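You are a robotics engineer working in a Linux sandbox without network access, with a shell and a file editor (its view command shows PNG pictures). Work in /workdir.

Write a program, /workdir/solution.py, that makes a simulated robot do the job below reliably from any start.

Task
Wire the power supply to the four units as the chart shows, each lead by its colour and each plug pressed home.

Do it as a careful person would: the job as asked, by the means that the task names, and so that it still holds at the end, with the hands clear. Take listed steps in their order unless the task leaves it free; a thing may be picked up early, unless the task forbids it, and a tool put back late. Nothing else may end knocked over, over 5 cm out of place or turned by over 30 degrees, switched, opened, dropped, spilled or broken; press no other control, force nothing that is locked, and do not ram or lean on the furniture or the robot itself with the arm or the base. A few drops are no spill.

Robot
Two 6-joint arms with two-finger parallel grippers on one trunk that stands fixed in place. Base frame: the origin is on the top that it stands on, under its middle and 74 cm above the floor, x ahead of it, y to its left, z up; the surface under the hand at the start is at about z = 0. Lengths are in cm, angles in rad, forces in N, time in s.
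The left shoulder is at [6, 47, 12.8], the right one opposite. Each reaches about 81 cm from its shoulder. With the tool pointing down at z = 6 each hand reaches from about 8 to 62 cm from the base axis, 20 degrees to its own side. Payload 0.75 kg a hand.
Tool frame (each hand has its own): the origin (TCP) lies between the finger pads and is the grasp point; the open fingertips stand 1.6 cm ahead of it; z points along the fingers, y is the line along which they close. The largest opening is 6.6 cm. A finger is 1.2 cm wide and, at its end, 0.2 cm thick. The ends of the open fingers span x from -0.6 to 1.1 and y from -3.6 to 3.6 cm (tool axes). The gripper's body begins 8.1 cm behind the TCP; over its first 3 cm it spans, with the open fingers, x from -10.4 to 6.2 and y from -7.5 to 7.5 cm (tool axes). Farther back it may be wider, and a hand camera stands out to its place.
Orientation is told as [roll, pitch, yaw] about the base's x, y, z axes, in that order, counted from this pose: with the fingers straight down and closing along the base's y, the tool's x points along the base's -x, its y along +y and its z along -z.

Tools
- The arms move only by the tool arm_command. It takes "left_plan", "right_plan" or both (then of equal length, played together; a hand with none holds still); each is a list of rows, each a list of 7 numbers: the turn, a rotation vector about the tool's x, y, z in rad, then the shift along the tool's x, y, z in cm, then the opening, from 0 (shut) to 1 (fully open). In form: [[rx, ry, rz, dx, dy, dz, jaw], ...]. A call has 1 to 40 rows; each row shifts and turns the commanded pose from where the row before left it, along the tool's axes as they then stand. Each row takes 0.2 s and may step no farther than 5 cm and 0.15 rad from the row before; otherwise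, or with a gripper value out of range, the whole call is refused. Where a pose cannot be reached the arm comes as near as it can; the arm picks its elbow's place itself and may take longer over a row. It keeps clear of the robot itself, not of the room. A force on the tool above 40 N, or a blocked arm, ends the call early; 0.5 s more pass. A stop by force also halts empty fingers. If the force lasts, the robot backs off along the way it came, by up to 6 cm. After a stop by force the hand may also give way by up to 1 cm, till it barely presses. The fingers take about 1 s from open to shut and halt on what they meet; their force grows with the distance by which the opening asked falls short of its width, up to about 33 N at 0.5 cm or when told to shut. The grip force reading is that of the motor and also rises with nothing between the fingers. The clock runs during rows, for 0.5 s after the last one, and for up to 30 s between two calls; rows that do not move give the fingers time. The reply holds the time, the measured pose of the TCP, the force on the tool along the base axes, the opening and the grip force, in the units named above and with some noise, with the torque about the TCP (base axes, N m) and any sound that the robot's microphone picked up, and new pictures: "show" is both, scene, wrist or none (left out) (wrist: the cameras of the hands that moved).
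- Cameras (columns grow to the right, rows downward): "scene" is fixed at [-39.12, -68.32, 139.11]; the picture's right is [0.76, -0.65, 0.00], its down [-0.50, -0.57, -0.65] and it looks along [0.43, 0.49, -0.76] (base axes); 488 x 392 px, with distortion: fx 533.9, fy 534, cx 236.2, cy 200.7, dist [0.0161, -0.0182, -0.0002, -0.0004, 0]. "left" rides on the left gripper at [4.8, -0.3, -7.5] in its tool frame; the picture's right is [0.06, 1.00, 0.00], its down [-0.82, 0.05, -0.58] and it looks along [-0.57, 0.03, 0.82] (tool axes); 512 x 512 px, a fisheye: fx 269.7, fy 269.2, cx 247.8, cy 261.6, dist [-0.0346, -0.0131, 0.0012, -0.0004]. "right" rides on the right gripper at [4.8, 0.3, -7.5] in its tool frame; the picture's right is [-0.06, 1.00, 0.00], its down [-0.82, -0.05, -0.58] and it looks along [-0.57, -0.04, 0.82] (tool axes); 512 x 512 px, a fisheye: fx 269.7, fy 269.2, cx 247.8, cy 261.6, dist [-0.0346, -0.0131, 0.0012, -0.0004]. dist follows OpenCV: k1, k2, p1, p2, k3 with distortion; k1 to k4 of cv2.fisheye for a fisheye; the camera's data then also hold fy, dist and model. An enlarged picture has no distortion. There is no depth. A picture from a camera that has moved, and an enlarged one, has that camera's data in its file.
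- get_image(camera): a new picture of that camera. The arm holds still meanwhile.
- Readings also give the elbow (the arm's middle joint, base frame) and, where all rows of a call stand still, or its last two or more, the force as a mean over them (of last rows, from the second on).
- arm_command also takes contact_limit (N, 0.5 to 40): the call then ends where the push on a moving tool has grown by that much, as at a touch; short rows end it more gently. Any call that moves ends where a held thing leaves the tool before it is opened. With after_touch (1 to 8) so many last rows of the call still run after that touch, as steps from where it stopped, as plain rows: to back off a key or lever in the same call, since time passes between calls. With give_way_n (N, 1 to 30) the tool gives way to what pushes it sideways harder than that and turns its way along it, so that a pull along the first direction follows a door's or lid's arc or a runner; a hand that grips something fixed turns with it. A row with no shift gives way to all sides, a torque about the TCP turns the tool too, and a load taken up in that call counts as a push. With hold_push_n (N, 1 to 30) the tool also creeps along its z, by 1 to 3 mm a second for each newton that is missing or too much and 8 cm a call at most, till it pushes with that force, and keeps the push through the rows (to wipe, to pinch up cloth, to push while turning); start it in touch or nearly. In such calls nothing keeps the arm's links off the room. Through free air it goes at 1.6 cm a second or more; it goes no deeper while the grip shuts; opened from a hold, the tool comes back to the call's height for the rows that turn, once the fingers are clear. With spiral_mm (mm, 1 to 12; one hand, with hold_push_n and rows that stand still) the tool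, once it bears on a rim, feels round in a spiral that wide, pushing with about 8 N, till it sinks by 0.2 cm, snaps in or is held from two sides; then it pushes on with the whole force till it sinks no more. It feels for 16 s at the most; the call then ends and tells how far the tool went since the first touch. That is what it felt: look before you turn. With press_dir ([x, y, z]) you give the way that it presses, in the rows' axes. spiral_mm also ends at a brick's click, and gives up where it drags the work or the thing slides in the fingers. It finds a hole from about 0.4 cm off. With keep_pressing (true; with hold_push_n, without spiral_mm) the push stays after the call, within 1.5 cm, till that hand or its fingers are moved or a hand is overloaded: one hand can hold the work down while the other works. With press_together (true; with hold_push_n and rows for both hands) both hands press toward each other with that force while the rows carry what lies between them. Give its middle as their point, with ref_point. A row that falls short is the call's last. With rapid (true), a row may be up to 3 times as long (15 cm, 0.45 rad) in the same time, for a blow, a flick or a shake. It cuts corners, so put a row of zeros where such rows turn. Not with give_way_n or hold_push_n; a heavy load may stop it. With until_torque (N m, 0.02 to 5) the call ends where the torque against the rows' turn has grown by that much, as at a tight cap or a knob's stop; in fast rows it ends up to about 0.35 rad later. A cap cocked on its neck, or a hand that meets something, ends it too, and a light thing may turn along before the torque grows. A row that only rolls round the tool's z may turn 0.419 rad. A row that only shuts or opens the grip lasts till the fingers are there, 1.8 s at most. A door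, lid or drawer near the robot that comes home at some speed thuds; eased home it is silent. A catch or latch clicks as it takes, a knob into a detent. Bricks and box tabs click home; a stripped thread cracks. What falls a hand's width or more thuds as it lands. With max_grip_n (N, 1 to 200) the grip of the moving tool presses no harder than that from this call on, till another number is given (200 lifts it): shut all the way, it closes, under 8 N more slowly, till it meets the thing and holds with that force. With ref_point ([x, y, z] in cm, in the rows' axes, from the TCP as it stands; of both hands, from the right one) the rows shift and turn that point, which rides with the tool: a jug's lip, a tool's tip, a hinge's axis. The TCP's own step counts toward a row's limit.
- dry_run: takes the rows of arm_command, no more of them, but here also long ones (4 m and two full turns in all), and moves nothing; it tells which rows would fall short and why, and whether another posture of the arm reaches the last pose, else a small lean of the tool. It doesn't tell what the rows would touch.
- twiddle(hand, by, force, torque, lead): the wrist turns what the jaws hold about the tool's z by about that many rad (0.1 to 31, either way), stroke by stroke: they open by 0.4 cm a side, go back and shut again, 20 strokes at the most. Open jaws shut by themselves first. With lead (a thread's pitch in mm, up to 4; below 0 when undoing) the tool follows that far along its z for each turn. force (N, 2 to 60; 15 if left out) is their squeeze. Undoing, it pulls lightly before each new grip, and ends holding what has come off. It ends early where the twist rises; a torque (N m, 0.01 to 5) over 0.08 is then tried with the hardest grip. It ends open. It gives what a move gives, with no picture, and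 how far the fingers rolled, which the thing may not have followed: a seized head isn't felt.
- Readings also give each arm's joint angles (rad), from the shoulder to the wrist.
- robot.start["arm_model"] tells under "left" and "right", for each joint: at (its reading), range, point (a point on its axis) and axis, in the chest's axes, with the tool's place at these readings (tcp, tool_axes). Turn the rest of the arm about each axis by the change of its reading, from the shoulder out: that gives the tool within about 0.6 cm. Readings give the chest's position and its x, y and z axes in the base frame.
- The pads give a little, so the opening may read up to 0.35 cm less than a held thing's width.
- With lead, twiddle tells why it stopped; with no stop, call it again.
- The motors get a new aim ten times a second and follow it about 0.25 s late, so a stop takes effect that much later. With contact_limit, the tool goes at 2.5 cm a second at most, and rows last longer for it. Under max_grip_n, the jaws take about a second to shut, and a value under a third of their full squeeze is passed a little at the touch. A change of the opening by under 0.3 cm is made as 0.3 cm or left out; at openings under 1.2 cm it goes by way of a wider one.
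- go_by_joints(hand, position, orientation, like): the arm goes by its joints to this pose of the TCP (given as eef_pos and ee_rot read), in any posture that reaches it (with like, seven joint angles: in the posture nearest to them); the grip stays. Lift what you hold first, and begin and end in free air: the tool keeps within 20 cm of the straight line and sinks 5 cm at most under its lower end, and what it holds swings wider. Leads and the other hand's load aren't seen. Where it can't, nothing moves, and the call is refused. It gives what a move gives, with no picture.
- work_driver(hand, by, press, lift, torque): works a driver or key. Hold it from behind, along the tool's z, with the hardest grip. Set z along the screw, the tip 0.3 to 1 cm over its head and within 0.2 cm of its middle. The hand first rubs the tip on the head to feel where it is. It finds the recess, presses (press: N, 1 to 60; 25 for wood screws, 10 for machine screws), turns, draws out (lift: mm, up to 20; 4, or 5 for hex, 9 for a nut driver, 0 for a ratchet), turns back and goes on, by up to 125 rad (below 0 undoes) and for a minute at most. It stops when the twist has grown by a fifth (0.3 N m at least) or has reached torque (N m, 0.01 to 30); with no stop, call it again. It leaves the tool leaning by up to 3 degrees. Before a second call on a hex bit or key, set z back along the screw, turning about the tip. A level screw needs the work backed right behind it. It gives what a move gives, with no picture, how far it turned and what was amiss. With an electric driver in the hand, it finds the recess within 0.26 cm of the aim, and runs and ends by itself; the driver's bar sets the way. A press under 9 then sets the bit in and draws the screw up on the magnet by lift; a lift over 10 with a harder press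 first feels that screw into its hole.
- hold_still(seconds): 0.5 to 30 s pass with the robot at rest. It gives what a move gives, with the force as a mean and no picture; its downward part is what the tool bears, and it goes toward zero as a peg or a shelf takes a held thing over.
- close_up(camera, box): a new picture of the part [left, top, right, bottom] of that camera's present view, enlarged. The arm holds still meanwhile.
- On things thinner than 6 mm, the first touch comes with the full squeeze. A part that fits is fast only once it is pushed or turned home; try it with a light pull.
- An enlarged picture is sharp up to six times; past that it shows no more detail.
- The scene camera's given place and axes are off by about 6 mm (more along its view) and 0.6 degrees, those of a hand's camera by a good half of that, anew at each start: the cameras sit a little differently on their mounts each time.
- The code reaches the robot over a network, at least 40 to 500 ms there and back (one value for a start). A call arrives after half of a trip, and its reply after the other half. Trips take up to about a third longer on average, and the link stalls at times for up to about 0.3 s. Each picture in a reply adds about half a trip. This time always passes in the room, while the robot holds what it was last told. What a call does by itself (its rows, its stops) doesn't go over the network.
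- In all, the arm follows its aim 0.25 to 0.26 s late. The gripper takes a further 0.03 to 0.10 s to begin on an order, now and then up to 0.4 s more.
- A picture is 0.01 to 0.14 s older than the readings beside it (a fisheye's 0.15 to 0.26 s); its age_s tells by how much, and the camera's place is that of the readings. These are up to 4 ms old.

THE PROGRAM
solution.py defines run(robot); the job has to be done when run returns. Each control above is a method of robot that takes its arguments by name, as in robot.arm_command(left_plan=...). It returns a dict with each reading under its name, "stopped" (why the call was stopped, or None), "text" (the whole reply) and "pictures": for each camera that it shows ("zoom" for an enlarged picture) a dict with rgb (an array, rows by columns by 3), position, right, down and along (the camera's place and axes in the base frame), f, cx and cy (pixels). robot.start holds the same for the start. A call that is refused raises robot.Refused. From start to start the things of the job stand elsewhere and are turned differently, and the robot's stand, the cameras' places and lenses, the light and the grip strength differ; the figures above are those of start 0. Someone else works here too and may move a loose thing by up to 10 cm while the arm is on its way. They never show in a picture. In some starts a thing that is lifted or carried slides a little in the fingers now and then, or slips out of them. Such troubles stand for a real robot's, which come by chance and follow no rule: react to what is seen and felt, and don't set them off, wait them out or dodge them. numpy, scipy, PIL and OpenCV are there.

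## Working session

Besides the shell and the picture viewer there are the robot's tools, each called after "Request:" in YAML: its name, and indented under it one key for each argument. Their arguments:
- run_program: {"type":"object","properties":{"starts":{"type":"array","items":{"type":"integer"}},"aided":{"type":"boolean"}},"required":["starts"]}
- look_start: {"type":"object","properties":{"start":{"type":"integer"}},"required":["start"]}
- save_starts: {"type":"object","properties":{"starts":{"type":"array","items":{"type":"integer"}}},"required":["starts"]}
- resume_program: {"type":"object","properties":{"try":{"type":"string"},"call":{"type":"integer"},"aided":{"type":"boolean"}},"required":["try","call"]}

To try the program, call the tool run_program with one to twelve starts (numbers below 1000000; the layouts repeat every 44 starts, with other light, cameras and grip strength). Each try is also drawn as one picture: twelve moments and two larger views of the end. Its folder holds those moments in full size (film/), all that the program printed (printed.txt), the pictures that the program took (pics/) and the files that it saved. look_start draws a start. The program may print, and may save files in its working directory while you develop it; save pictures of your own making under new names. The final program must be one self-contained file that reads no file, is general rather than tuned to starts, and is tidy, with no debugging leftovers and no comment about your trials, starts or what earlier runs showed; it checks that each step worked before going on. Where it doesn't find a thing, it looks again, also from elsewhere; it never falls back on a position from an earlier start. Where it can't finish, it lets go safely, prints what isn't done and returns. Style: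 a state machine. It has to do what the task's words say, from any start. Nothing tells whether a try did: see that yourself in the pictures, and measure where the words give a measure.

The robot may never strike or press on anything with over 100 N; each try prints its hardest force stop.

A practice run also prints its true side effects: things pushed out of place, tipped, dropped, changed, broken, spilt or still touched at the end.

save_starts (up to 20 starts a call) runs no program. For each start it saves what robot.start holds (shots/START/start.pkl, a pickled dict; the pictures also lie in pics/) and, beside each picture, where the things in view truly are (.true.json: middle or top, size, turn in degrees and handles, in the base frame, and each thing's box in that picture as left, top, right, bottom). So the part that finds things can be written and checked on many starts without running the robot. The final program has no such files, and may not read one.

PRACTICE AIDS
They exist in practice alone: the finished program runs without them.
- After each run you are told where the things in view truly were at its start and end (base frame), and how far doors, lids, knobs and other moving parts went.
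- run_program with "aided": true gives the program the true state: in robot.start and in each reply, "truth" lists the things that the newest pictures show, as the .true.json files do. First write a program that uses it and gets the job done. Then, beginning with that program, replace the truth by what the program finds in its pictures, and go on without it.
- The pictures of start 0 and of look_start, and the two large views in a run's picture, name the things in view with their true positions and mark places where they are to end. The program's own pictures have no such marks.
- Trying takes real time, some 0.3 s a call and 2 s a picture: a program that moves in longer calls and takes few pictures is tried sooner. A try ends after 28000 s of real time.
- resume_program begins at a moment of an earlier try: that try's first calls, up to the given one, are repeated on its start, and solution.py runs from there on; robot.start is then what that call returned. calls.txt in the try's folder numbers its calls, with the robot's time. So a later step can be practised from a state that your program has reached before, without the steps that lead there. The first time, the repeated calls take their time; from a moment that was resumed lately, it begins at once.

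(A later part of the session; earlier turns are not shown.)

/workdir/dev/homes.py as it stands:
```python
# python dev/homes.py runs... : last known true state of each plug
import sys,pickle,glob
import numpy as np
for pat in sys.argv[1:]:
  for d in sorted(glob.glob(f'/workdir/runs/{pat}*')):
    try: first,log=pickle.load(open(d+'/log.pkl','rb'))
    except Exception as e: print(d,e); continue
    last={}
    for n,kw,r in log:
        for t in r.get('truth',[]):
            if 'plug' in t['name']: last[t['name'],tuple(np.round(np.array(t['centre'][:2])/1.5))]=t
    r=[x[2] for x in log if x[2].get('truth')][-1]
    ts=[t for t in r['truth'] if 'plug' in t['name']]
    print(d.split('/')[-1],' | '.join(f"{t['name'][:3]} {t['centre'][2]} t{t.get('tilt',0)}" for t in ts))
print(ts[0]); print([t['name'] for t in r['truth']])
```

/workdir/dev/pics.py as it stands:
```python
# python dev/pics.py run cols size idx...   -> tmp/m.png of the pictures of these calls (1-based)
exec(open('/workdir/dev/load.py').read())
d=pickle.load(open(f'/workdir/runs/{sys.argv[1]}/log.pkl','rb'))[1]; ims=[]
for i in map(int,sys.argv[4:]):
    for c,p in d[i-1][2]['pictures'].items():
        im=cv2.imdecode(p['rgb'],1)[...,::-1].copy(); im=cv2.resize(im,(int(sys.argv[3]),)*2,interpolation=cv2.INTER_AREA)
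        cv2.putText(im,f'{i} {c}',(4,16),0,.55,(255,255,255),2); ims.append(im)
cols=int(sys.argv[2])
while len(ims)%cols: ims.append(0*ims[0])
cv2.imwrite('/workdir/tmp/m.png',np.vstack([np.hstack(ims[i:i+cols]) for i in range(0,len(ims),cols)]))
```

Request:
run_program:
  starts: [45,46,52,54,56,58,61,62,71,99,107,114]
  aided: true

```text
start 45: the program ran to its end; ended at 1466 s after 916 calls; force stops 0; side effects: none; picture: runs/044_start45/film.png
truly, at the start (base frame, cm): red lead middle [42.6, -5.3, 0.3]; red plug middle [33.7, -3.2, 0.7], turned 90.0 degrees; red plug middle [33.7, -7.4, 0.7], turned 90.0 degrees; blue lead middle [16.4, 31.6, 0.8]; blue plug middle [11.5, 31.3, 0.7], turned 63.0 degrees; blue plug middle [9.6, 27.6, 0.7], turned 63.0 degrees; yellow lead middle [29.1, 38.9, 0.3]; yellow plug middle [19.9, 39.0, 0.7], turned 103.0 degrees; yellow plug middle [20.9, 34.9, 0.7], turned 103.0 degrees; green lead middle [35.9, -22.0, 0.3]; green plug middle [28.5, -16.6, 0.7], turned 67.0 degrees; green plug middle [26.9, -20.4, 0.7], turned 67.0 degrees; machine base middle [31.2, 13.8, 2.3], turned -84.0 degrees; wiring chart middle [55.0, 17.6, 13.3], turned -76.0 degrees; new temperature probe middle [34.4, -31.6, 2.8], turned -84.0 degrees; probe holder middle [34.4, -31.6, 1.2], turned -84.0 degrees
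truly, at the end (base frame, cm): red lead middle [32.5, 16.9, 8.0]; red plug middle [35.6, 24.6, 6.0], turned -57.0 degrees; red plug middle [27.3, 10.7, 6.0], turned -62.0 degrees; blue lead middle [30.8, 22.0, 10.8]; blue plug middle [36.2, 18.1, 6.0], turned 151.0 degrees; blue plug middle [26.3, 23.9, 6.1], turned 104.0 degrees; yellow lead middle [28.9, 9.2, 7.7]; yellow plug middle [27.8, 4.2, 6.0], turned -67.0 degrees; yellow plug middle [36.6, 11.5, 6.0], turned 25.0 degrees; green lead middle [31.7, 8.9, 8.6]; green plug middle [37.2, 4.9, 6.0], turned -147.0 degrees; green plug middle [26.7, 17.3, 6.0], turned 178.0 degrees; head cover middle [34.4, -51.9, 6.7], turned -84.0 degrees; new temperature probe middle [34.4, -31.6, 2.8], turned -84.0 degrees; probe holder middle [34.4, -31.6, 1.2], turned -84.0 degrees; machine base middle [31.2, 14.4, 2.3], turned -85.0 degrees
PICK: the blue plug is not where it was
PICK: the blue plug is not where it was
PICK: the blue plug is not where it was
PICK: the blue plug is not where it was
PICK: the blue plug is not where it was
PICK: the green plug lies too close to something
PICK: the green plug keeps moving away
PICK: the green plug keeps moving away
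CARRY: the red plug cannot be seated as it is held
PICK: the blue plug is not where it was
PINCH_CORD: the fingers did not close on the blue cord alone
RELAY: the left arm is held back
RELAY: the left arm is held back
RELAY: the left arm is held back
PINCH_CORD: the fingers did not close on the blue cord alone
CARRY: the blue plug cannot be seated as it is held
CARRY: the blue plug cannot be seated as it is held

start 46: the program ran to its end; ended at 675 s after 500 calls; force stops 1, the hardest at 40 N; side effects: none; picture: runs/044_start46/film.png
truly, at the start (base frame, cm): red lead middle [29.2, 0.1, 0.3]; red plug middle [20.5, 2.8, 0.7], turned 86.0 degrees; red plug middle [20.2, -1.4, 0.7], turned 86.0 degrees; blue lead middle [29.8, 47.1, 0.3]; blue plug middle [21.0, 44.4, 0.7], turned 121.0 degrees; blue plug middle [23.2, 40.8, 0.7], turned 121.0 degrees; yellow lead middle [30.9, 31.6, 0.3]; yellow plug middle [21.8, 32.3, 0.7], turned 100.0 degrees; yellow plug middle [22.5, 28.2, 0.7], turned 99.0 degrees; green lead middle [32.4, -10.9, 0.3]; green plug middle [23.8, -7.6, 0.7], turned 82.0 degrees; green plug middle [23.3, -11.8, 0.7], turned 82.0 degrees; machine base middle [36.9, 12.3, 2.3], turned -92.0 degrees; wiring chart middle [61.5, 1.6, 13.3], turned -97.0 degrees; new temperature probe middle [33.9, -33.2, 2.8], turned -92.0 degrees; probe holder middle [33.9, -33.2, 1.2], turned -92.0 degrees
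truly, at the end (base frame, cm): red lead middle [36.5, 16.6, 11.3]; red plug middle [42.9, 21.7, 6.0], turned -164.0 degrees; red plug middle [32.9, 9.0, 6.0], turned -156.0 degrees; blue lead middle [37.9, 17.5, 14.2]; blue plug middle [42.6, 15.1, 6.0], turned -66.0 degrees; blue plug middle [33.5, 22.2, 6.0], turned 98.0 degrees; yellow lead middle [34.3, 7.3, 11.9]; yellow plug middle [32.6, 2.4, 6.0], turned -64.0 degrees; yellow plug middle [42.3, 8.5, 6.0], turned 7.0 degrees; green lead middle [39.5, 10.7, 12.3]; green plug middle [33.2, 15.6, 6.0], turned 141.0 degrees; green plug middle [42.0, 1.9, 6.0], turned -145.0 degrees; head cover middle [31.2, -53.3, 6.7], turned -92.0 degrees; new temperature probe middle [33.9, -33.2, 2.8], turned -92.0 degrees; probe holder middle [33.9, -33.2, 1.2], turned -92.0 degrees; steamer head leaflet middle [63.0, -54.7, 13.3], turned -92.0 degrees
PRESS: the left arm was stopped

start 52: the program ran to its end; ended at 778 s after 567 calls; force stops 3, the hardest at 40 N; side effects: none; picture: runs/044_start52/film.png
truly, at the start (base frame, cm): red lead middle [18.8, -7.0, 0.3]; red plug middle [10.2, -4.1, 0.7], turned 84.0 degrees; red plug middle [9.8, -8.2, 0.7], turned 84.0 degrees; blue lead middle [36.5, 41.9, 0.3]; blue plug middle [29.3, 45.6, 0.7], turned 59.0 degrees; blue plug middle [27.1, 42.1, 0.7], turned 59.0 degrees; yellow lead middle [17.3, 25.0, 0.3]; yellow plug middle [9.2, 29.4, 0.7], turned 75.0 degrees; yellow plug middle [8.2, 25.3, 0.7], turned 75.0 degrees; green lead middle [27.3, -14.0, 0.3]; green plug middle [18.4, -11.6, 0.7], turned 88.0 degrees; green plug middle [18.3, -15.8, 0.7], turned 88.0 degrees; head cover middle [29.4, -52.3, 6.7], turned -84.0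 degrees; steamer head leaflet middle [61.2, -49.1, 13.3], turned -84.0 degrees; new temperature probe middle [29.2, -32.0, 2.8], turned -84.0 degrees; probe holder middle [29.2, -32.0, 1.2], turned -84.0 degrees
truly, at the end (base frame, cm): red lead middle [23.9, 16.3, 12.3]; red plug middle [22.9, 8.5, 6.0], turned -73.0 degrees; red plug middle [30.7, 22.5, 6.0], turned 2.0 degrees; blue lead middle [28.3, 22.5, 7.7]; blue plug middle [31.5, 16.1, 6.0], turned 128.0 degrees; blue plug middle [21.5, 21.6, 6.0], turned 101.0 degrees; yellow lead middle [28.0, 3.1, 6.9]; yellow plug middle [23.5, 2.0, 6.0], turned 105.0 degrees; yellow plug middle [32.2, 9.5, 6.0], turned -44.0 degrees; green lead middle [28.4, 11.1, 13.3]; green plug middle [22.2, 15.0, 6.1], turned 143.0 degrees; green plug middle [32.9, 3.0, 6.1], turned -121.0 degrees; head cover middle [29.4, -52.3, 6.7], turned -84.0 degrees; new temperature probe middle [29.2, -32.0, 2.8], turned -84.0 degrees; probe holder middle [29.2, -32.0, 1.2], turned -84.0 degrees; wiring chart middle [50.9, 20.8, 13.3], turned -77.0 degrees
PRESS: the right arm was stopped
FIND_PLUGS: the left arm was stopped
FIND_PLUGS: the left arm was stopped

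start 54: the program ran to its end; ended at 771 s after 497 calls; force stops 1, the hardest at 40 N; side effects: none; picture: runs/044_start54/film.png
truly, at the start (base frame, cm): red lead middle [23.8, -0.8, 0.3]; red plug middle [14.8, 1.7, 0.7], turned 110.0 degrees; red plug middle [16.2, -2.2, 0.7], turned 110.0 degrees; blue lead middle [25.4, 39.8, 0.3]; blue plug middle [16.4, 38.3, 0.7], turned 113.0 degrees; blue plug middle [18.0, 34.4, 0.7], turned 113.0 degrees; yellow lead middle [38.6, 38.2, 0.3]; yellow plug middle [29.9, 35.7, 0.7], turned 120.0 degrees; yellow plug middle [31.9, 32.0, 0.7], turned 120.0 degrees; green lead middle [31.1, -16.8, 0.3]; green plug middle [24.7, -10.2, 0.7], turned 58.0 degrees; green plug middle [22.4, -13.8, 0.7], turned 58.0 degrees; head cover middle [30.0, -51.9, 6.7], turned -90.0 degrees; new temperature probe middle [32.1, -31.7, 2.8], turned -90.0 degrees; steamer head leaflet middle [61.8, -52.4, 13.3], turned -90.0 degrees; probe holder middle [32.1, -31.7, 1.2], turned -90.0 degrees
truly, at the end (base frame, cm): red lead middle [34.1, 17.7, 9.0]; red plug middle [39.2, 23.5, 6.0], turned -59.0 degrees; red plug middle [29.7, 10.3, 6.0], turned -75.0 degrees; blue lead middle [32.4, 18.0, 8.7]; blue plug middle [39.1, 16.9, 6.0], turned -136.0 degrees; blue plug middle [29.8, 23.5, 6.0], turned 96.0 degrees; yellow lead middle [35.2, 5.4, 8.2]; yellow plug middle [39.1, 10.3, 6.0], turned -66.0 degrees; yellow plug middle [29.7, 3.7, 6.0], turned -80.0 degrees; green lead middle [35.2, 9.0, 8.0]; green plug middle [39.1, 3.7, 6.0], turned -155.0 degrees; green plug middle [29.8, 16.9, 6.0], turned -164.0 degrees; head cover middle [30.0, -51.9, 6.7], turned -90.0 degrees; new temperature probe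 middle [32.1, -31.7, 2.8], turned -90.0 degrees; probe holder middle [32.1, -31.7, 1.2], turned -90.0 degrees; steamer head leaflet middle [61.8, -52.4, 13.3], turned -90.0 degrees
INSERT: the blue plug has turned too far in the fingers
PICK: the blue plug is not where it was
PRESS: the right arm was stopped

start 56: the program ran to its end; ended at 946 s after 565 calls; force stops 0; side effects: none; picture: runs/044_start56/film.png
truly, at the start (base frame, cm): red lead middle [22.5, -4.2, 0.3]; red plug middle [14.5, 0.2, 0.7], turned 74.0 degrees; red plug middle [13.3, -3.9, 0.7], turned 74.0 degrees; blue lead middle [44.1, 44.2, 0.3]; blue plug middle [35.7, 47.8, 0.7], turned 80.0 degrees; blue plug middle [35.0, 43.7, 0.7], turned 80.0 degrees; yellow lead middle [31.4, 37.9, 0.3]; yellow plug middle [22.3, 37.9, 0.7], turned 103.0 degrees; yellow plug middle [23.2, 33.9, 0.7], turned 103.0 degrees; green lead middle [39.4, -16.0, 0.3]; green plug middle [32.8, -14.4, 0.7], turned 78.0 degrees; green plug middle [31.9, -18.5, 0.7], turned 78.0 degrees; machine base middle [30.0, 14.6, 2.3], turned -90.0 degrees; wiring chart middle [52.6, 4.1, 13.3], turned -92.0 degrees; new temperature probe middle [28.3, -30.9, 2.8], turned -90.0 degrees; probe holder middle [28.3, -30.9, 1.2], turned -90.0 degrees
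truly, at the end (base frame, cm): red lead middle [27.8, 18.1, 9.3]; red plug middle [25.8, 11.3, 6.0], turned 121.0 degrees; red plug middle [35.3, 24.5, 6.0], turned -8.0 degrees; blue lead middle [32.3, 17.9, 9.7]; blue plug middle [35.2, 17.9, 6.0], turned -39.0 degrees; blue plug middle [25.9, 24.5, 6.0], turned 96.0 degrees; yellow lead middle [27.7, 10.1, 7.3]; yellow plug middle [25.8, 4.7, 6.0], turned -84.0 degrees; yellow plug middle [35.2, 11.3, 6.0], turned 4.0 degrees; green lead middle [28.0, 9.3, 7.9]; green plug middle [35.2, 4.6, 6.0], turned 175.0 degrees; green plug middle [25.8, 17.9, 6.0], turned 109.0 degrees; head cover middle [26.2, -51.1, 6.7], turned -90.0 degrees; new temperature probe middle [28.3, -30.9, 2.8], turned -90.0 degrees; probe holder middle [28.3, -30.9, 1.2], turned -90.0 degrees; steamer head leaflet middle [58.1, -51.5, 13.3], turned -90.0 degrees
INSERT: the yellow plug has turned too far in the fingers
CARRY: the right arm was stopped
PICK: the fingers meet something beside the red plug
PINCH_CORD: the fingers did not close on the red cord alone

start 58: the program ran to its end; ended at 636 s after 448 calls; force stops 0; side effects: none; picture: runs/044_start58/film.png
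truly, at the start (base frame, cm): red lead middle [27.4, -6.2, 0.3]; red plug middle [18.3, -4.8, 0.7], turned 94.0 degrees; red plug middle [18.7, -9.0, 0.7], turned 94.0 degrees; blue lead middle [48.5, 40.0, 0.3]; blue plug middle [40.3, 44.0, 0.7], turned 78.0 degrees; blue plug middle [39.4, 39.9, 0.7], turned 78.0 degrees; yellow lead middle [24.5, 15.2, 0.3]; yellow plug middle [17.6, 21.3, 0.7], turned 62.0 degrees; yellow plug middle [15.7, 17.6, 0.7], turned 62.0 degrees; green lead middle [20.6, -12.1, 0.3]; green plug middle [11.7, -9.2, 0.7], turned 90.0 degrees; green plug middle [11.8, -13.4, 0.7], turned 90.0 degrees; machine base middle [33.8, 9.7, 2.3], turned -96.0 degrees; wiring chart middle [60.5, -0.2, 13.3], turned -94.0 degrees; new temperature probe middle [27.8, -35.4, 2.8], turned -96.0 degrees; probe holder middle [27.8, -35.4, 1.2], turned -96.0 degrees
truly, at the end (base frame, cm): red lead middle [36.5, 11.2, 10.6]; red plug middle [39.9, 19.0, 6.0], turned -77.0 degrees; red plug middle [29.3, 6.8, 6.0], turned -144.0 degrees; blue lead middle [36.4, 18.6, 8.0]; blue plug middle [30.6, 20.0, 6.0], turned 93.0 degrees; blue plug middle [39.3, 12.5, 6.0], turned 1.0 degrees; yellow lead middle [30.9, 5.6, 8.6]; yellow plug middle [28.6, 0.3, 6.0], turned -51.0 degrees; yellow plug middle [38.6, 5.9, 6.0], turned -32.0 degrees; green lead middle [32.4, 6.2, 8.3]; green plug middle [37.9, -0.7, 6.0], turned 159.0 degrees; green plug middle [29.9, 13.4, 6.0], turned 132.0 degrees; head cover middle [23.8, -55.3, 6.7], turned -96.0 degrees; new temperature probe middle [27.8, -35.4, 2.8], turned -96.0 degrees; probe holder middle [27.8, -35.4, 1.2], turned -96.0 degrees; steamer head leaflet middle [55.5, -58.8, 13.3], turned -96.0 degrees

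start 61: the program ran to its end; ended at 900 s after 561 calls; force stops 0; side effects: none; picture: runs/044_start61/film.png
truly, at the start (base frame, cm): red lead middle [25.1, -1.3, 0.3]; red plug middle [18.1, 4.8, 0.7], turned 90.0 degrees; red plug middle [18.1, 0.6, 0.7], turned 90.0 degrees; blue lead middle [30.8, 46.7, 0.3]; blue plug middle [21.8, 45.0, 0.7], turned 115.0 degrees; blue plug middle [23.6, 41.2, 0.7], turned 115.0 degrees; yellow lead middle [25.4, 21.4, 0.3]; yellow plug middle [16.4, 23.1, 0.7], turned 93.0 degrees; yellow plug middle [16.6, 19.0, 0.7], turned 93.0 degrees; green lead middle [27.2, -17.8, 0.3]; green plug middle [20.6, -11.4, 0.7], turned 59.0 degrees; green plug middle [18.5, -15.0, 0.7], turned 59.0 degrees; machine base middle [34.0, 12.7, 2.3], turned -91.0 degrees; wiring chart middle [58.4, 4.4, 13.3], turned -81.0 degrees; new temperature probe middle [31.9, -32.7, 2.8], turned -91.0 degrees; probe holder middle [31.9, -32.7, 1.2], turned -91.0 degrees
truly, at the end (base frame, cm): red lead middle [35.6, 15.8, 12.5]; red plug middle [29.8, 9.5, 6.0], turned 90.0 degrees; red plug middle [39.5, 22.5, 6.0], turned -68.0 degrees; blue lead middle [35.7, 21.0, 8.3]; blue plug middle [30.0, 22.7, 6.0], turned 100.0 degrees; blue plug middle [39.3, 15.9, 6.0], turned 34.0 degrees; yellow lead middle [31.3, 8.3, 8.4]; yellow plug middle [29.7, 2.9, 6.0], turned -68.0 degrees; yellow plug middle [39.2, 9.3, 6.0], turned 10.0 degrees; green lead middle [34.9, 7.5, 8.4]; green plug middle [39.1, 2.7, 6.0], turned -147.0 degrees; green plug middle [30.0, 16.0, 6.0], turned 154.0 degrees; head cover middle [29.6, -52.9, 6.7], turned -91.0 degrees; new temperature probe middle [31.9, -32.7, 2.8], turned -91.0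 degrees; probe holder middle [31.9, -32.7, 1.2], turned -91.0 degrees; steamer head leaflet middle [61.5, -53.6, 13.3], turned -91.0 degrees
PICK: the blue plug is not where it was

start 62: the program ran to its end; ended at 830 s after 435 calls; force stops 0; side effects: none; picture: runs/044_start62/film.png
truly, at the start (base frame, cm): red lead middle [38.3, -7.0, 0.3]; red plug middle [29.3, -8.2, 0.7], turned 110.0 degrees; red plug middle [30.7, -12.1, 0.7], turned 110.0 degrees; blue lead middle [35.8, 36.4, 0.3]; blue plug middle [26.6, 36.3, 0.7], turned 104.0 degrees; blue plug middle [27.7, 32.3, 0.7], turned 104.0 degrees; yellow lead middle [20.8, 28.5, 0.3]; yellow plug middle [12.1, 31.1, 0.7], turned 87.0 degrees; yellow plug middle [11.9, 26.9, 0.7], turned 87.0 degrees; green lead middle [20.7, -4.4, 0.3]; green plug middle [12.0, -7.6, 0.7], turned 125.0 degrees; green plug middle [14.5, -11.0, 0.7], turned 125.0 degrees; machine base middle [27.4, 11.8, 2.3], turned -88.0 degrees; wiring chart middle [53.6, 5.3, 13.3], turned -84.0 degrees; new temperature probe middle [27.3, -33.7, 2.8], turned -88.0 degrees; probe holder middle [27.3, -33.7, 1.2], turned -88.0 degrees
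truly, at the end (base frame, cm): red lead middle [26.6, 15.4, 11.2]; red plug middle [23.3, 8.3, 6.0], turned -82.0 degrees; red plug middle [32.3, 21.8, 6.0], turned -92.0 degrees; blue lead middle [29.0, 21.4, 8.5]; blue plug middle [22.9, 21.5, 6.0], turned 114.0 degrees; blue plug middle [32.5, 15.2, 6.0], turned 8.0 degrees; yellow lead middle [24.6, 5.5, 8.3]; yellow plug middle [23.6, 1.7, 6.0], turned -69.0 degrees; yellow plug middle [32.8, 8.6, 6.0], turned 23.0 degrees; green lead middle [31.1, 10.7, 8.8]; green plug middle [23.2, 14.9, 6.0], turned 57.0 degrees; green plug middle [33.0, 2.0, 6.0], turned -135.0 degrees; head cover middle [25.9, -54.0, 6.7], turned -88.0 degrees; new temperature probe middle [27.3, -33.7, 2.8], turned -88.0 degrees; probe holder middle [27.3, -33.7, 1.2], turned -88.0 degrees; steamer head leaflet middle [57.8, -53.3, 13.3], turned -88.0 degrees

start 71: the program ran to its end; ended at 755 s after 583 calls; force stops 0; side effects: none; picture: runs/044_start71/film.png
truly, at the start (base frame, cm): red lead middle [49.1, -9.5, 0.3]; red plug middle [42.3, -5.3, 0.7], turned 64.0 degrees; red plug middle [40.4, -9.1, 0.7], turned 64.0 degrees; blue lead middle [29.8, 36.2, 0.3]; blue plug middle [20.8, 37.9, 0.7], turned 93.0 degrees; blue plug middle [21.0, 33.7, 0.7], turned 93.0 degrees; yellow lead middle [30.2, 23.8, 0.3]; yellow plug middle [21.4, 26.1, 0.7], turned 89.0 degrees; yellow plug middle [21.3, 21.9, 0.7], turned 89.0 degrees; green lead middle [43.5, -16.5, 0.3]; green plug middle [35.2, -20.4, 0.7], turned 128.0 degrees; green plug middle [37.7, -23.7, 0.7], turned 128.0 degrees; machine base middle [38.3, 12.2, 2.3], turned -90.0 degrees; new temperature probe middle [36.5, -33.3, 2.8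], turned -90.0 degrees; wiring chart middle [63.8, 8.0, 13.3], turned -94.0 degrees; probe holder middle [36.5, -33.3, 1.2], turned -90.0 degrees
truly, at the end (base frame, cm): red lead middle [37.2, 15.5, 11.8]; red plug middle [43.5, 22.1, 6.0], turned -96.0 degrees; red plug middle [34.0, 9.0, 6.0], turned 94.0 degrees; blue lead middle [39.9, 21.3, 7.9]; blue plug middle [34.1, 22.2, 6.0], turned 104.0 degrees; blue plug middle [43.5, 15.5, 6.0], turned 10.0 degrees; yellow lead middle [35.5, 7.5, 7.8]; yellow plug middle [33.9, 2.4, 6.0], turned -44.0 degrees; yellow plug middle [43.4, 8.9, 6.0], turned 2.0 degrees; green lead middle [38.4, 9.4, 13.8]; green plug middle [34.0, 15.5, 6.0], turned 89.0 degrees; green plug middle [43.3, 2.3, 6.0], turned -164.0 degrees; head cover middle [34.3, -53.5, 6.7], turned -90.0 degrees; new temperature probe middle [36.5, -33.3, 2.8], turned -90.0 degrees; probe holder middle [36.5, -33.3, 1.2], turned -90.0 degrees; scrap tray middle [27.7, -74.2, 1.1], turned -90.0 degrees
PICK: the yellow plug keeps moving away
PICK: the green plug lies too close to something

start 99: the program ran to its end; ended at 734 s after 575 calls; force stops 1, the hardest at 40 N; side effects: none; picture: runs/044_start99/film.png
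truly, at the start (base frame, cm): red lead middle [29.3, -11.0, 0.3]; red plug middle [20.7, -8.0, 0.7], turned 84.0 degrees; red plug middle [20.2, -12.2, 0.7], turned 84.0 degrees; blue lead middle [19.0, 32.3, 0.3]; blue plug middle [9.9, 31.6, 0.7], turned 108.0 degrees; blue plug middle [11.1, 27.6, 0.7], turned 108.0 degrees; yellow lead middle [44.5, 26.6, 0.3]; yellow plug middle [36.2, 29.4, 0.7], turned 77.0 degrees; yellow plug middle [35.2, 25.3, 0.7], turned 77.0 degrees; green lead middle [35.7, -24.5, 0.3]; green plug middle [27.4, -20.6, 0.7], turned 78.0 degrees; green plug middle [26.5, -24.7, 0.7], turned 78.0 degrees; machine base middle [29.4, 8.3, 2.3], turned -92.0 degrees; wiring chart middle [55.3, 3.1, 13.3], turned -92.0 degrees; new temperature probe middle [26.7, -37.1, 2.8], turned -92.0 degrees; probe holder middle [26.7, -37.1, 1.2], turned -92.0 degrees
truly, at the end (base frame, cm): red lead middle [29.0, 11.5, 13.4]; red plug middle [34.9, 18.1, 6.0], turned 96.0 degrees; red plug middle [25.1, 5.2, 6.0], turned 118.0 degrees; blue lead middle [29.1, 11.7, 8.9]; blue plug middle [34.7, 11.5, 6.0], turned -86.0 degrees; blue plug middle [25.5, 18.3, 6.0], turned 96.0 degrees; yellow lead middle [32.3, 1.7, 7.7]; yellow plug middle [25.0, -1.4, 6.0], turned -17.0 degrees; yellow plug middle [34.5, 4.9, 6.0], turned -90.0 degrees; green lead middle [30.6, 3.9, 7.9]; green plug middle [34.3, -1.7, 6.0], turned -131.0 degrees; green plug middle [25.3, 11.7, 6.0], turned -153.0 degrees; head cover middle [24.1, -57.2, 6.7], turned -92.0 degrees; new temperature probe middle [26.7, -37.1, 2.8], turned -92.0 degrees; probe holder middle [26.7, -37.1, 1.2], turned -92.0 degrees; steamer head leaflet middle [55.9, -58.4, 13.3], turned -92.0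 degrees
PICK: the blue plug is not where it was
PRESS: the left arm was stopped

start 107: the program ran to its end; ended at 1110 s after 712 calls; force stops 3, the hardest at 40 N; side effects: none; picture: runs/044_start107/film.png
truly, at the start (base frame, cm): red lead middle [26.9, 2.1, 0.3]; red plug middle [19.6, 7.6, 0.7], turned 66.0 degrees; red plug middle [17.9, 3.7, 0.7], turned 66.0 degrees; blue lead middle [27.2, 36.7, 0.3]; blue plug middle [20.2, 42.6, 0.7], turned 63.0 degrees; blue plug middle [18.3, 38.9, 0.7], turned 63.0 degrees; yellow lead middle [24.3, 26.3, 0.3]; yellow plug middle [16.4, 24.8, 0.7], turned 95.0 degrees; yellow plug middle [16.8, 20.7, 0.7], turned 95.0 degrees; green lead middle [40.5, -17.4, 0.3]; green plug middle [32.1, -13.8, 0.7], turned 80.0 degrees; green plug middle [31.4, -17.9, 0.7], turned 80.0 degrees; head cover middle [36.1, -52.3, 6.7], turned -88.0 degrees; new temperature probe middle [37.2, -32.0, 2.8], turned -88.0 degrees; probe holder middle [37.2, -32.0, 1.2], turned -88.0 degrees; steamer head leaflet middle [67.9, -51.2, 13.3], turned -88.0 degrees
truly, at the end (base frame, cm): red lead middle [36.9, 16.9, 12.2]; red plug middle [41.8, 23.3, 6.0], turned -125.0 degrees; red plug middle [33.0, 9.8, 6.0], turned -55.0 degrees; blue lead middle [37.3, 18.9, 14.3]; blue plug middle [42.1, 16.8, 6.0], turned -69.0 degrees; blue plug middle [32.4, 22.9, 6.0], turned 90.0 degrees; yellow lead middle [40.7, 5.7, 8.0]; yellow plug middle [42.4, 10.2, 6.0], turned 1.0 degrees; yellow plug middle [33.2, 3.2, 6.0], turned -159.0 degrees; green lead middle [39.7, 11.6, 12.2]; green plug middle [42.7, 3.5, 6.2], turned -174.0 degrees; green plug middle [32.6, 16.4, 6.0], turned -54.0 degrees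; head cover middle [36.1, -52.3, 6.7], turned -88.0 degrees; new temperature probe middle [37.2, -32.0, 2.8], turned -88.0 degrees; probe holder middle [37.2, -32.0, 1.2], turned -88.0 degrees; scrap tray middle [30.4, -73.3, 1.1], turned -88.0 degrees
CARRY: the blue plug cannot be seated as it is held
PRESS: the right arm was stopped
PRESS: the right arm was stopped
PRESS: the right arm was stopped

start 114: the program ran to its end; ended at 871 s after 677 calls; force stops 1, the hardest at 40 N; side effects: none; picture: runs/044_start114/film.png
truly, at the start (base frame, cm): red lead middle [27.3, -12.4, 0.3]; red plug middle [19.0, -8.7, 0.7], turned 79.0 degrees; red plug middle [18.2, -12.8, 0.7], turned 79.0 degrees; blue lead middle [38.9, 52.0, 0.3]; blue plug middle [30.4, 48.7, 0.7], turned 125.0 degrees; blue plug middle [32.8, 45.2, 0.7], turned 125.0 degrees; yellow lead middle [22.6, 25.1, 0.3]; yellow plug middle [14.1, 28.5, 0.7], turned 81.0 degrees; yellow plug middle [13.5, 24.4, 0.7], turned 81.0 degrees; green lead middle [24.6, -19.8, 0.3]; green plug middle [16.0, -16.6, 0.7], turned 82.0 degrees; green plug middle [15.5, -20.7, 0.7], turned 82.0 degrees; machine base middle [31.5, 12.3, 2.3], turned -88.0 degrees; wiring chart middle [56.3, 8.2, 13.3], turned -88.0 degrees; new temperature probe middle [31.2, -33.3, 2.8], turned -88.0 degrees; probe holder middle [31.2, -33.3, 1.2], turned -88.0 degrees
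truly, at the end (base frame, cm): red lead middle [32.0, 16.2, 11.4]; red plug middle [36.6, 22.5, 6.0], turned -170.0 degrees; red plug middle [27.4, 9.3, 6.0], turned -61.0 degrees; blue lead middle [33.9, 21.9, 7.7]; blue plug middle [27.2, 22.5, 6.0], turned 99.0 degrees; blue plug middle [36.7, 16.1, 6.0], turned 14.0 degrees; yellow lead middle [33.9, 4.0, 7.5]; yellow plug middle [36.8, 9.5, 6.0], turned -65.0 degrees; yellow plug middle [27.6, 2.7, 6.0], turned -72.0 degrees; green lead middle [32.4, 6.4, 7.0]; green plug middle [27.3, 15.8, 6.0], turned -157.0 degrees; green plug middle [36.9, 2.9, 6.0], turned -108.0 degrees; head cover middle [29.8, -53.5, 6.7], turned -88.0 degrees; new temperature probe middle [31.2, -33.3, 2.8], turned -88.0 degrees; probe holder middle [31.2, -33.3, 1.2], turned -88.0 degrees; steamer head leaflet middle [61.6, -52.9, 13.3], turned -88.0 degrees
PRESS: the left arm was stopped
```

```bash
cd /workdir && python dev/homes.py 044_ 2>&1 | cut -c1-150 | head -14; for r in 107 52; do echo "--- $r"; grep -E "plan (left|right)|HEARD|SETB|seated|cord at|== (press|free|regrip|verify)" runs/044_start$r/say.txt | sed -e 's/  */ /g' | awk -F'[][]' '$2>=250' | cut -c1-120 | head -42; done
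```

```text
044_start107 red 6.0 t2 | red 6.0 t3 | blu 6.0 t1 | blu 6.0 t1 | yel 6.0 t1 | yel 6.0 t1 | gre 6.2 t2 | gre 6.0 t2
044_start114 red 6.0 t4 | red 6.0 t1 | blu 6.0 t1 | blu 6.0 t0 | yel 6.0 t1 | yel 6.0 t2 | gre 6.0 t1 | gre 6.0 t1
044_start45 red 6.0 t0 | red 6.0 t1 | blu 6.0 t0 | blu 6.1 t2 | yel 6.0 t0 | yel 6.0 t1 | gre 6.0 t2 | gre 6.0 t4
044_start46 red 6.0 t2 | red 6.0 t1 | blu 6.0 t1 | blu 6.0 t1 | yel 6.0 t1 | yel 6.0 t1 | gre 6.0 t0 | gre 6.0 t1
044_start52 red 6.0 t2 | red 6.0 t3 | blu 6.0 t1 | blu 6.0 t1 | yel 6.0 t0 | yel 6.0 t1 | gre 6.1 t1 | gre 6.1 t1
044_start54 red 6.0 t1 | red 6.0 t1 | blu 6.0 t1 | blu 6.0 t1 | yel 6.0 t1 | yel 6.0 t1 | gre 6.0 t0 | gre 6.0 t2
044_start56 red 6.0 t1 | red 6.0 t0 | blu 6.0 t1 | blu 6.0 t1 | yel 6.0 t1 | yel 6.0 t1 | gre 6.0 t1 | gre 6.0 t1
044_start58 red 6.0 t0 | red 6.0 t1 | blu 6.0 t0 | blu 6.0 t1 | yel 6.0 t1 | yel 6.0 t1 | gre 6.0 t1 | gre 6.0 t0
044_start61 red 6.0 t1 | red 6.0 t0 | blu 6.0 t1 | blu 6.0 t0 | yel 6.0 t0 | yel 6.0 t1 | gre 6.0 t0 | gre 6.0 t2
044_start62 red 6.0 t0 | red 6.0 t0 | blu 6.0 t0 | blu 6.0 t0 | yel 6.0 t1 | yel 6.0 t2 | gre 6.0 t1 | gre 6.0 t0
044_start71 red 6.0 t1 | red 6.0 t0 | blu 6.0 t0 | yel 6.0 t0 | yel 6.0 t1 | gre 6.0 t1 | gre 6.0 t0
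044_start99 red 6.0 t1 | red 6.0 t0 | blu 6.0 t0 | blu 6.0 t1 | yel 6.0 t1 | yel 6.0 t1 | gre 6.0 t1 | gre 6.0 t1
{'name': 'red plug', 'centre': [34.9, 18.1, 6.0], 'size': [1.3, 1.3, 4.6], 'yaw': 96.0, 'tilt': 1, 'foot_top_z': [3.6, 8.3]}
['red lead', 'red plug', 'red plug', 'blue lead', 'blue plug', 'blue plug', 'yellow lead', 'yellow plug', 'yellow plug', 'green lead', 'green plug', '
--- 107
[266] == press yellow t=443 wall=1106
[267] HEARD snap
[278] plan left 52 cost 7.8 blue [18.58 38.91 0.72] PUMP 
[289] !! SETBACK carry the blue plug cannot be seated as it is held []
[305] plan left 52 cost 7.8 blue [11.36 22.57 0.7 ] PUMP 
[331] == press blue t=543 wall=1344
[332] HEARD snap
[344] plan left 52 cost 4.6 blue [39.92 37.27 1.15] B 
[369] == press blue t=596 wall=1528
[370] HEARD snap
[381] plan right 52 cost 16.1 green [ 32.24 -13.83 0.49] D 
[411] == press green t=666 wall=1727
[427] seated D [42.76 3.54 6.1 ] ax[ 0. -0.02 -1. ] s0.96 gap 0.15 dist 18 TRUE [42.7, 3.4, 6.2] y-159 t4 [36.7, -6.2, 1
[427] cord at mouth 120 1
[431] seated D [42.84 3.54 6.24] ax[-0.05 0.03 -1. ] s0.96 gap 0.30 dist 23 TRUE [42.7, 3.4, 6.2] y-159 t4 [36.7, -6.2, 
[431] == free_cord green t=690 wall=1818
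[435] cord at mouth 120 2
[449] == regrip green t=724 wall=1888
[452] seated D [42.89 3.58 6.29] ax[-0.07 -0.01 -1. ] s0.95 gap 0.35 dist 19 TRUE [42.8, 3.5, 6.3] y-160 t4 [36.7, -6.2,
[455] seated D [42.87 3.52 6.29] ax[-0.05 0.03 -1. ] s0.95 gap 0.35 dist 16 TRUE [42.8, 3.5, 6.3] y-160 t4 [36.7, -6.2, 
[460] seated D [42.93 3.6 6.27] ax[-0.08 -0.04 -1. ] s0.93 gap 0.33 dist 12 TRUE [42.8, 3.5, 6.3] y-160 t4 [36.7, -6.2, 
[463] == press green t=738 wall=1920
[472] cord at mouth 120 1
[479] seated D [42.78 3.56 6.17] ax[-0.01 0.01 -1. ] s0.96 gap 0.22 dist 17 TRUE [42.6, 3.4, 6.2] y-159 t4 [36.6, -6.3, 
[479] cord at mouth 120 1
[483] seated D [42.88 3.38 5.99] ax[-0.05 0.08 -1. ] s0.96 gap 0.05 dist 25 TRUE [42.6, 3.4, 6.2] y-159 t4 [36.6, -6.3, 
[483] cord at mouth 105 1
[486] seated D [42.83 3.41 6.16] ax[ 0.01 0.07 -1. ] s0.95 gap 0.21 dist 24 TRUE [42.6, 3.4, 6.2] y-159 t4 [36.6, -6.3, 
[486] cord at mouth 90 1
[486] == free_cord green t=768 wall=2012
[490] cord at mouth 120 2
[504] == regrip green t=806 wall=2091
[507] seated D [42.91 3.55 6.24] ax[-0.07 0.01 -1. ] s0.95 gap 0.30 dist 19 TRUE [42.8, 3.5, 6.2] y-160 t4 [36.6, -6.3, 
[510] seated D [42.88 3.55 6.22] ax[-0.06 0.02 -1. ] s0.95 gap 0.28 dist 16 TRUE [42.8, 3.5, 6.2] y-160 t4 [36.6, -6.3, 
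[515] seated D [42.9 3.55 6.26] ax[-0.06 0.01 -1. ] s0.94 gap 0.32 dist 12 TRUE [42.8, 3.5, 6.2] y-160 t4 [36.6, -6.3, 1
[518] == press green t=821 wall=2122
[525] HEARD snap
[533] seated D [42.77 3.52 6.13] ax[ 0.01 0.06 -1. ] s0.95 gap 0.19 dist 17 TRUE [42.6, 3.4, 6.2] y-165 t4 [36.5, -6.3, 
[533] cord at mouth 120 1
[536] seated D [42.82 3.38 6.01] ax[-0.02 0.08 -1. ] s0.96 gap 0.07 dist 25 TRUE [42.6, 3.4, 6.2] y-165 t4 [36.5, -6.3, 
[536] cord at mouth 120 1
[539] seated D [42.86 3.38 6.14] ax[ 0.01 0.06 -1. ] s0.97 gap 0.20 dist 24 TRUE [42.6, 3.4, 6.2] y-165 t4 [36.5, -6.3, 
--- 52
[270] == press blue t=408 wall=1172
[271] HEARD snap
[283] plan right 52 cost 15.3 green [ 18.5 -15.75 0.74] D 
[309] == press green t=469 wall=1361
[311] HEARD snap
[322] plan right 52 cost 9.7 green [25.86 -8.71 1.06] BRUSH 
[348] == press green t=517 wall=1539
[349] HEARD snap
[359] plan left 52 cost 19.2 red [10.42 -3.95 0.57] LAMP 
[397] == press red t=583 wall=1771
[399] HEARD snap
[418] !! SETBACK find_plugs the left arm was stopped ['stops so far: 2, the hardest at 40 N']
[421] !! SETBACK find_plugs the left arm was stopped ['stops so far: 3, the hardest at 40 N']
[426] plan left 52 cost 4.2 red [11.25 14.47 0.97] A 
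[439] cord at mouth 150 1
[442] cord at mouth -15 1
[472] cord at mouth -165 1
[475] cord at mouth -165 1
[478] cord at mouth 165 1
[481] cord at mouth 180 1
[489] == press red t=689 wall=2297
[494] HEARD snap
[502] seated A [30.93 22.86 5.98] ax[-0. 0.01 -1. ] s0.96 gap 0.04 dist 17 TRUE [22.9, 8.5, 6.0] y-73 t1 [30.8, 22.6, 6.
[502] cord at mouth 165 1
[505] seated A [30.9 22.92 6.32] ax[ 0.02 -0.04 -1. ] s0.94 gap 0.38 dist 25 TRUE [22.9, 8.5, 6.0] y-73 t1 [30.8, 22.6, 
[505] cord at mouth 120 1
[505] == free_cord red t=706 wall=2375
[509] cord at mouth 180 2
[523] == regrip red t=729 wall=2463
[526] seated A [30.97 22.82 6.1 ] ax[-0.01 0.01 -1. ] s0.96 gap 0.16 dist 19 TRUE [22.9, 8.5, 6.0] y-73 t2 [30.8, 22.6, 
[529] seated A [30.94 22.85 5.96] ax[ 0.02 0.01 -1. ] s0.97 gap 0.01 dist 16 TRUE [22.9, 8.5, 6.0] y-73 t2 [30.8, 22.6, 
[534] seated A [31.04 22.84 5.9 ] ax[-0.06 0.03 -1. ] s0.96 gap -0.04 dist 12 TRUE [22.9, 8.5, 6.0] y-73 t2 [30.8, 22.6,
[537] == press red t=741 wall=2507
[549] cord at mouth 30 1
[556] seated A [30.96 22.78 5.96] ax[ 0. 0.06 -1. ] s0.96 gap 0.01 dist 18 TRUE [22.9, 8.5, 6.0] y-73 t2 [30.7, 22.5, 6.
[556] cord at mouth 15 1
[559] seated A [30.83 22.86 6.07] ax[ 0.01 0.02 -1. ] s0.94 gap 0.12 dist 25 TRUE [22.9, 8.5, 6.0] y-73 t2 [30.7, 22.5, 
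[559] cord at mouth 135 1
[562] seated A [30.76 22.68 5.94] ax[ 0.03 0.11 -0.99] s0.96 gap 0.00 dist 25 TRUE [22.9, 8.5, 6.0] y-73 t2 [30.7, 22.5,
[562] cord at mouth 135 1
[562] == verify red t=769 wall=2632
[566] == verify red t=775 wall=2643
```

```bash
cd /workdir && python dev/pics.py 044_start107 4 340 427 431 452 460 479 486 507 533; grep -E "touched|relax|nudge" runs/044_start107/say.txt | awk -F'[][]' '$2>=436 && $2<=472' | sed -e 's/  */ /g' | cut -c1-150; echo; grep -E "nudge|HEARD|pecked" runs/044_start52/say.txt | awk -F'[][]' '($2>=308 && $2<=316)||($2>=347 && $2<=354)' | sed -e 's/  */ /g' | cut -c1-130; grep -E "nudge|HEARD|pecked|seated" runs/044_start45/say.txt | awk -F'[][]' '$2>=800' | sed -e 's/  */ /g' | cut -c1-130 | head -22
```

```text
[443] touched [42.82 1.27 6.35] [ 0. 0.34 -0.94] [-1. 0. 0.] [42.92 1.02 6.45] [-12.3 -17.1 9.8]
[444] relax ['stops so far: 1, the hardest at 40 N'] [42.91 1.06 6.46] [-2. -2.1 9.1]
[446] relax ['stops so far: 1, the hardest at 40 N'] [43.88 2.34 6.46] [-13.9 -18. 4.5]
[464] nudge [-0.49 -0.39 -1.31] tip [ 0.26 0.15 -0.61] F [-3.5 -4.8 6.2] 0.58
[465] nudge [-0.49 -0.39 -1.31] tip [ 0.22 0.06 -0.62] F [ 5.5 5.1 14.3] 0.6
[466] nudge [-0.46 -0.32 -1.31] tip [ 0.14 -0.04 -0.62] F [ 3.9 2.6 17.6] 0.6
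[467] nudge [-0.34 -0.22 -1.09] tip [ 0.06 -0.05 -0.65] F [ 5.5 4.7 22.5] 0.6
[468] nudge [-0.13 -0.14 -0.6 ] tip [ 0.06 -0.04 -0.69] F [ 8.4 7.4 29.3] 0.6
[469] nudge [ 0.02 0.25 -0.54] tip [-0. -0.13 -0.71] F [-10.1 -15.9 29.6] 0.6
[471] relax ['stops so far: 2, the hardest at 40 N', "stopped in row 3 (right hand): the force on the tool changed by as much as was asked; the comman

[308] nudge [-0.05 -0.16 -1.08] tip [ 0.04 -0.05 -0.13] F [10.5 9.4 6.1] 1.16
[309] nudge [-0.09 -0.15 -1.08] tip [ 0.04 -0.06 -0.3 ] F [-0.4 0.8 11.2] 1.16
[309] pecked 0.30
[310] nudge [-0.09 -0.17 -1.08] tip [ 0.05 -0.08 -0.39] F [10.6 7.5 16.2] 1.16
[311] HEARD snap
[311] nudge [-0.08 -0.13 -1.08] tip [ 0.04 -0.07 -0.85] F [-10.6 -10.1 19.8] 1.16
[312] nudge [-0.06 -0.05 -0.53] tip [ 0.04 -0.06 -0.85] F [-6.7 -8.2 23.5] 1.16
[313] nudge [-0.02 -0.09 -0.5 ] tip [ 0.04 -0.07 -0.85] F [-4.8 -6.6 27.1] 1.16
[314] nudge [-0.33 0.16 -0.5 ] tip [ 0.04 -0.07 -0.86] F [ 3.5 -1. 30.6] 1.16
[347] nudge [-0.1 -0.4 -1.32] tip [ 0.08 0.01 -0.43] F [ 1.6 10.3 10.5] 1.16
[348] nudge [-0.09 -0.15 -0.51] tip [ 0.07 0.02 -0.51] F [ 0.7 2.8 10.3] 1.16
[348] pecked 0.51
[349] HEARD snap
[349] nudge [-0.1 -0.39 -1.31] tip [ 0.04 -0.04 -0.9 ] F [ 0. 0.3 14.7] 1.16
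[350] nudge [-0.07 -0.37 -1.31] tip [ 0.04 -0.05 -0.9 ] F [ 0.1 0.4 22.6] 1.16
[863] !! SETBACK carry the blue plug cannot be seated as it is held []
[893] nudge [-0.09 -0.11 -0.6 ] tip [0.04 0.07 0.91] F [-1.2 0. 3.4] 1.12
[894] nudge [-0.03 -0.05 -0.38] tip [-0.06 0.01 0.56] F [-0.3 0.2 3.7] 1.12
[895] nudge [ 0.04 -0.01 -0.23] tip [-0.04 -0.03 0.23] F [-1.1 -0.4 4.4] 1.12
[896] nudge [-0.16 0.15 -0.66] tip [-0.09 0.02 -0.14] F [-0.2 2.1 5.4] 1.12
[897] nudge [-0.14 0.11 -0.65] tip [-0.08 0.01 -0.34] F [ 0.8 -3. 11.6] 1.12
[897] pecked 0.34
[898] nudge [-0.15 0.13 -0.65] tip [-0.11 0.02 -0.48] F [ 0.6 -3.8 16.2] 1.12
[899] HEARD snap
[899] nudge [-0.13 0.12 -0.65] tip [-0.07 0.03 -0.96] F [-1.3 1.3 18.6] 1.12
[900] nudge [-0.1 0.07 -0.44] tip [-0.07 0.03 -0.97] F [-2.5 5. 24.2] 1.12
[908] seated B None dist 25 TRUE [36.2, 18.1, 6.0] y151 t0 [26.3, 23.9, 6.1] y104 t2
[911] seated B [36.68 17.43 5.71] ax[-0. 0.09 -1. ] s0.96 gap -0.23 dist 25 TRUE [36.2, 18.1, 6.0] y151 t0 [26.3, 23.9, 6.1] y104 
```

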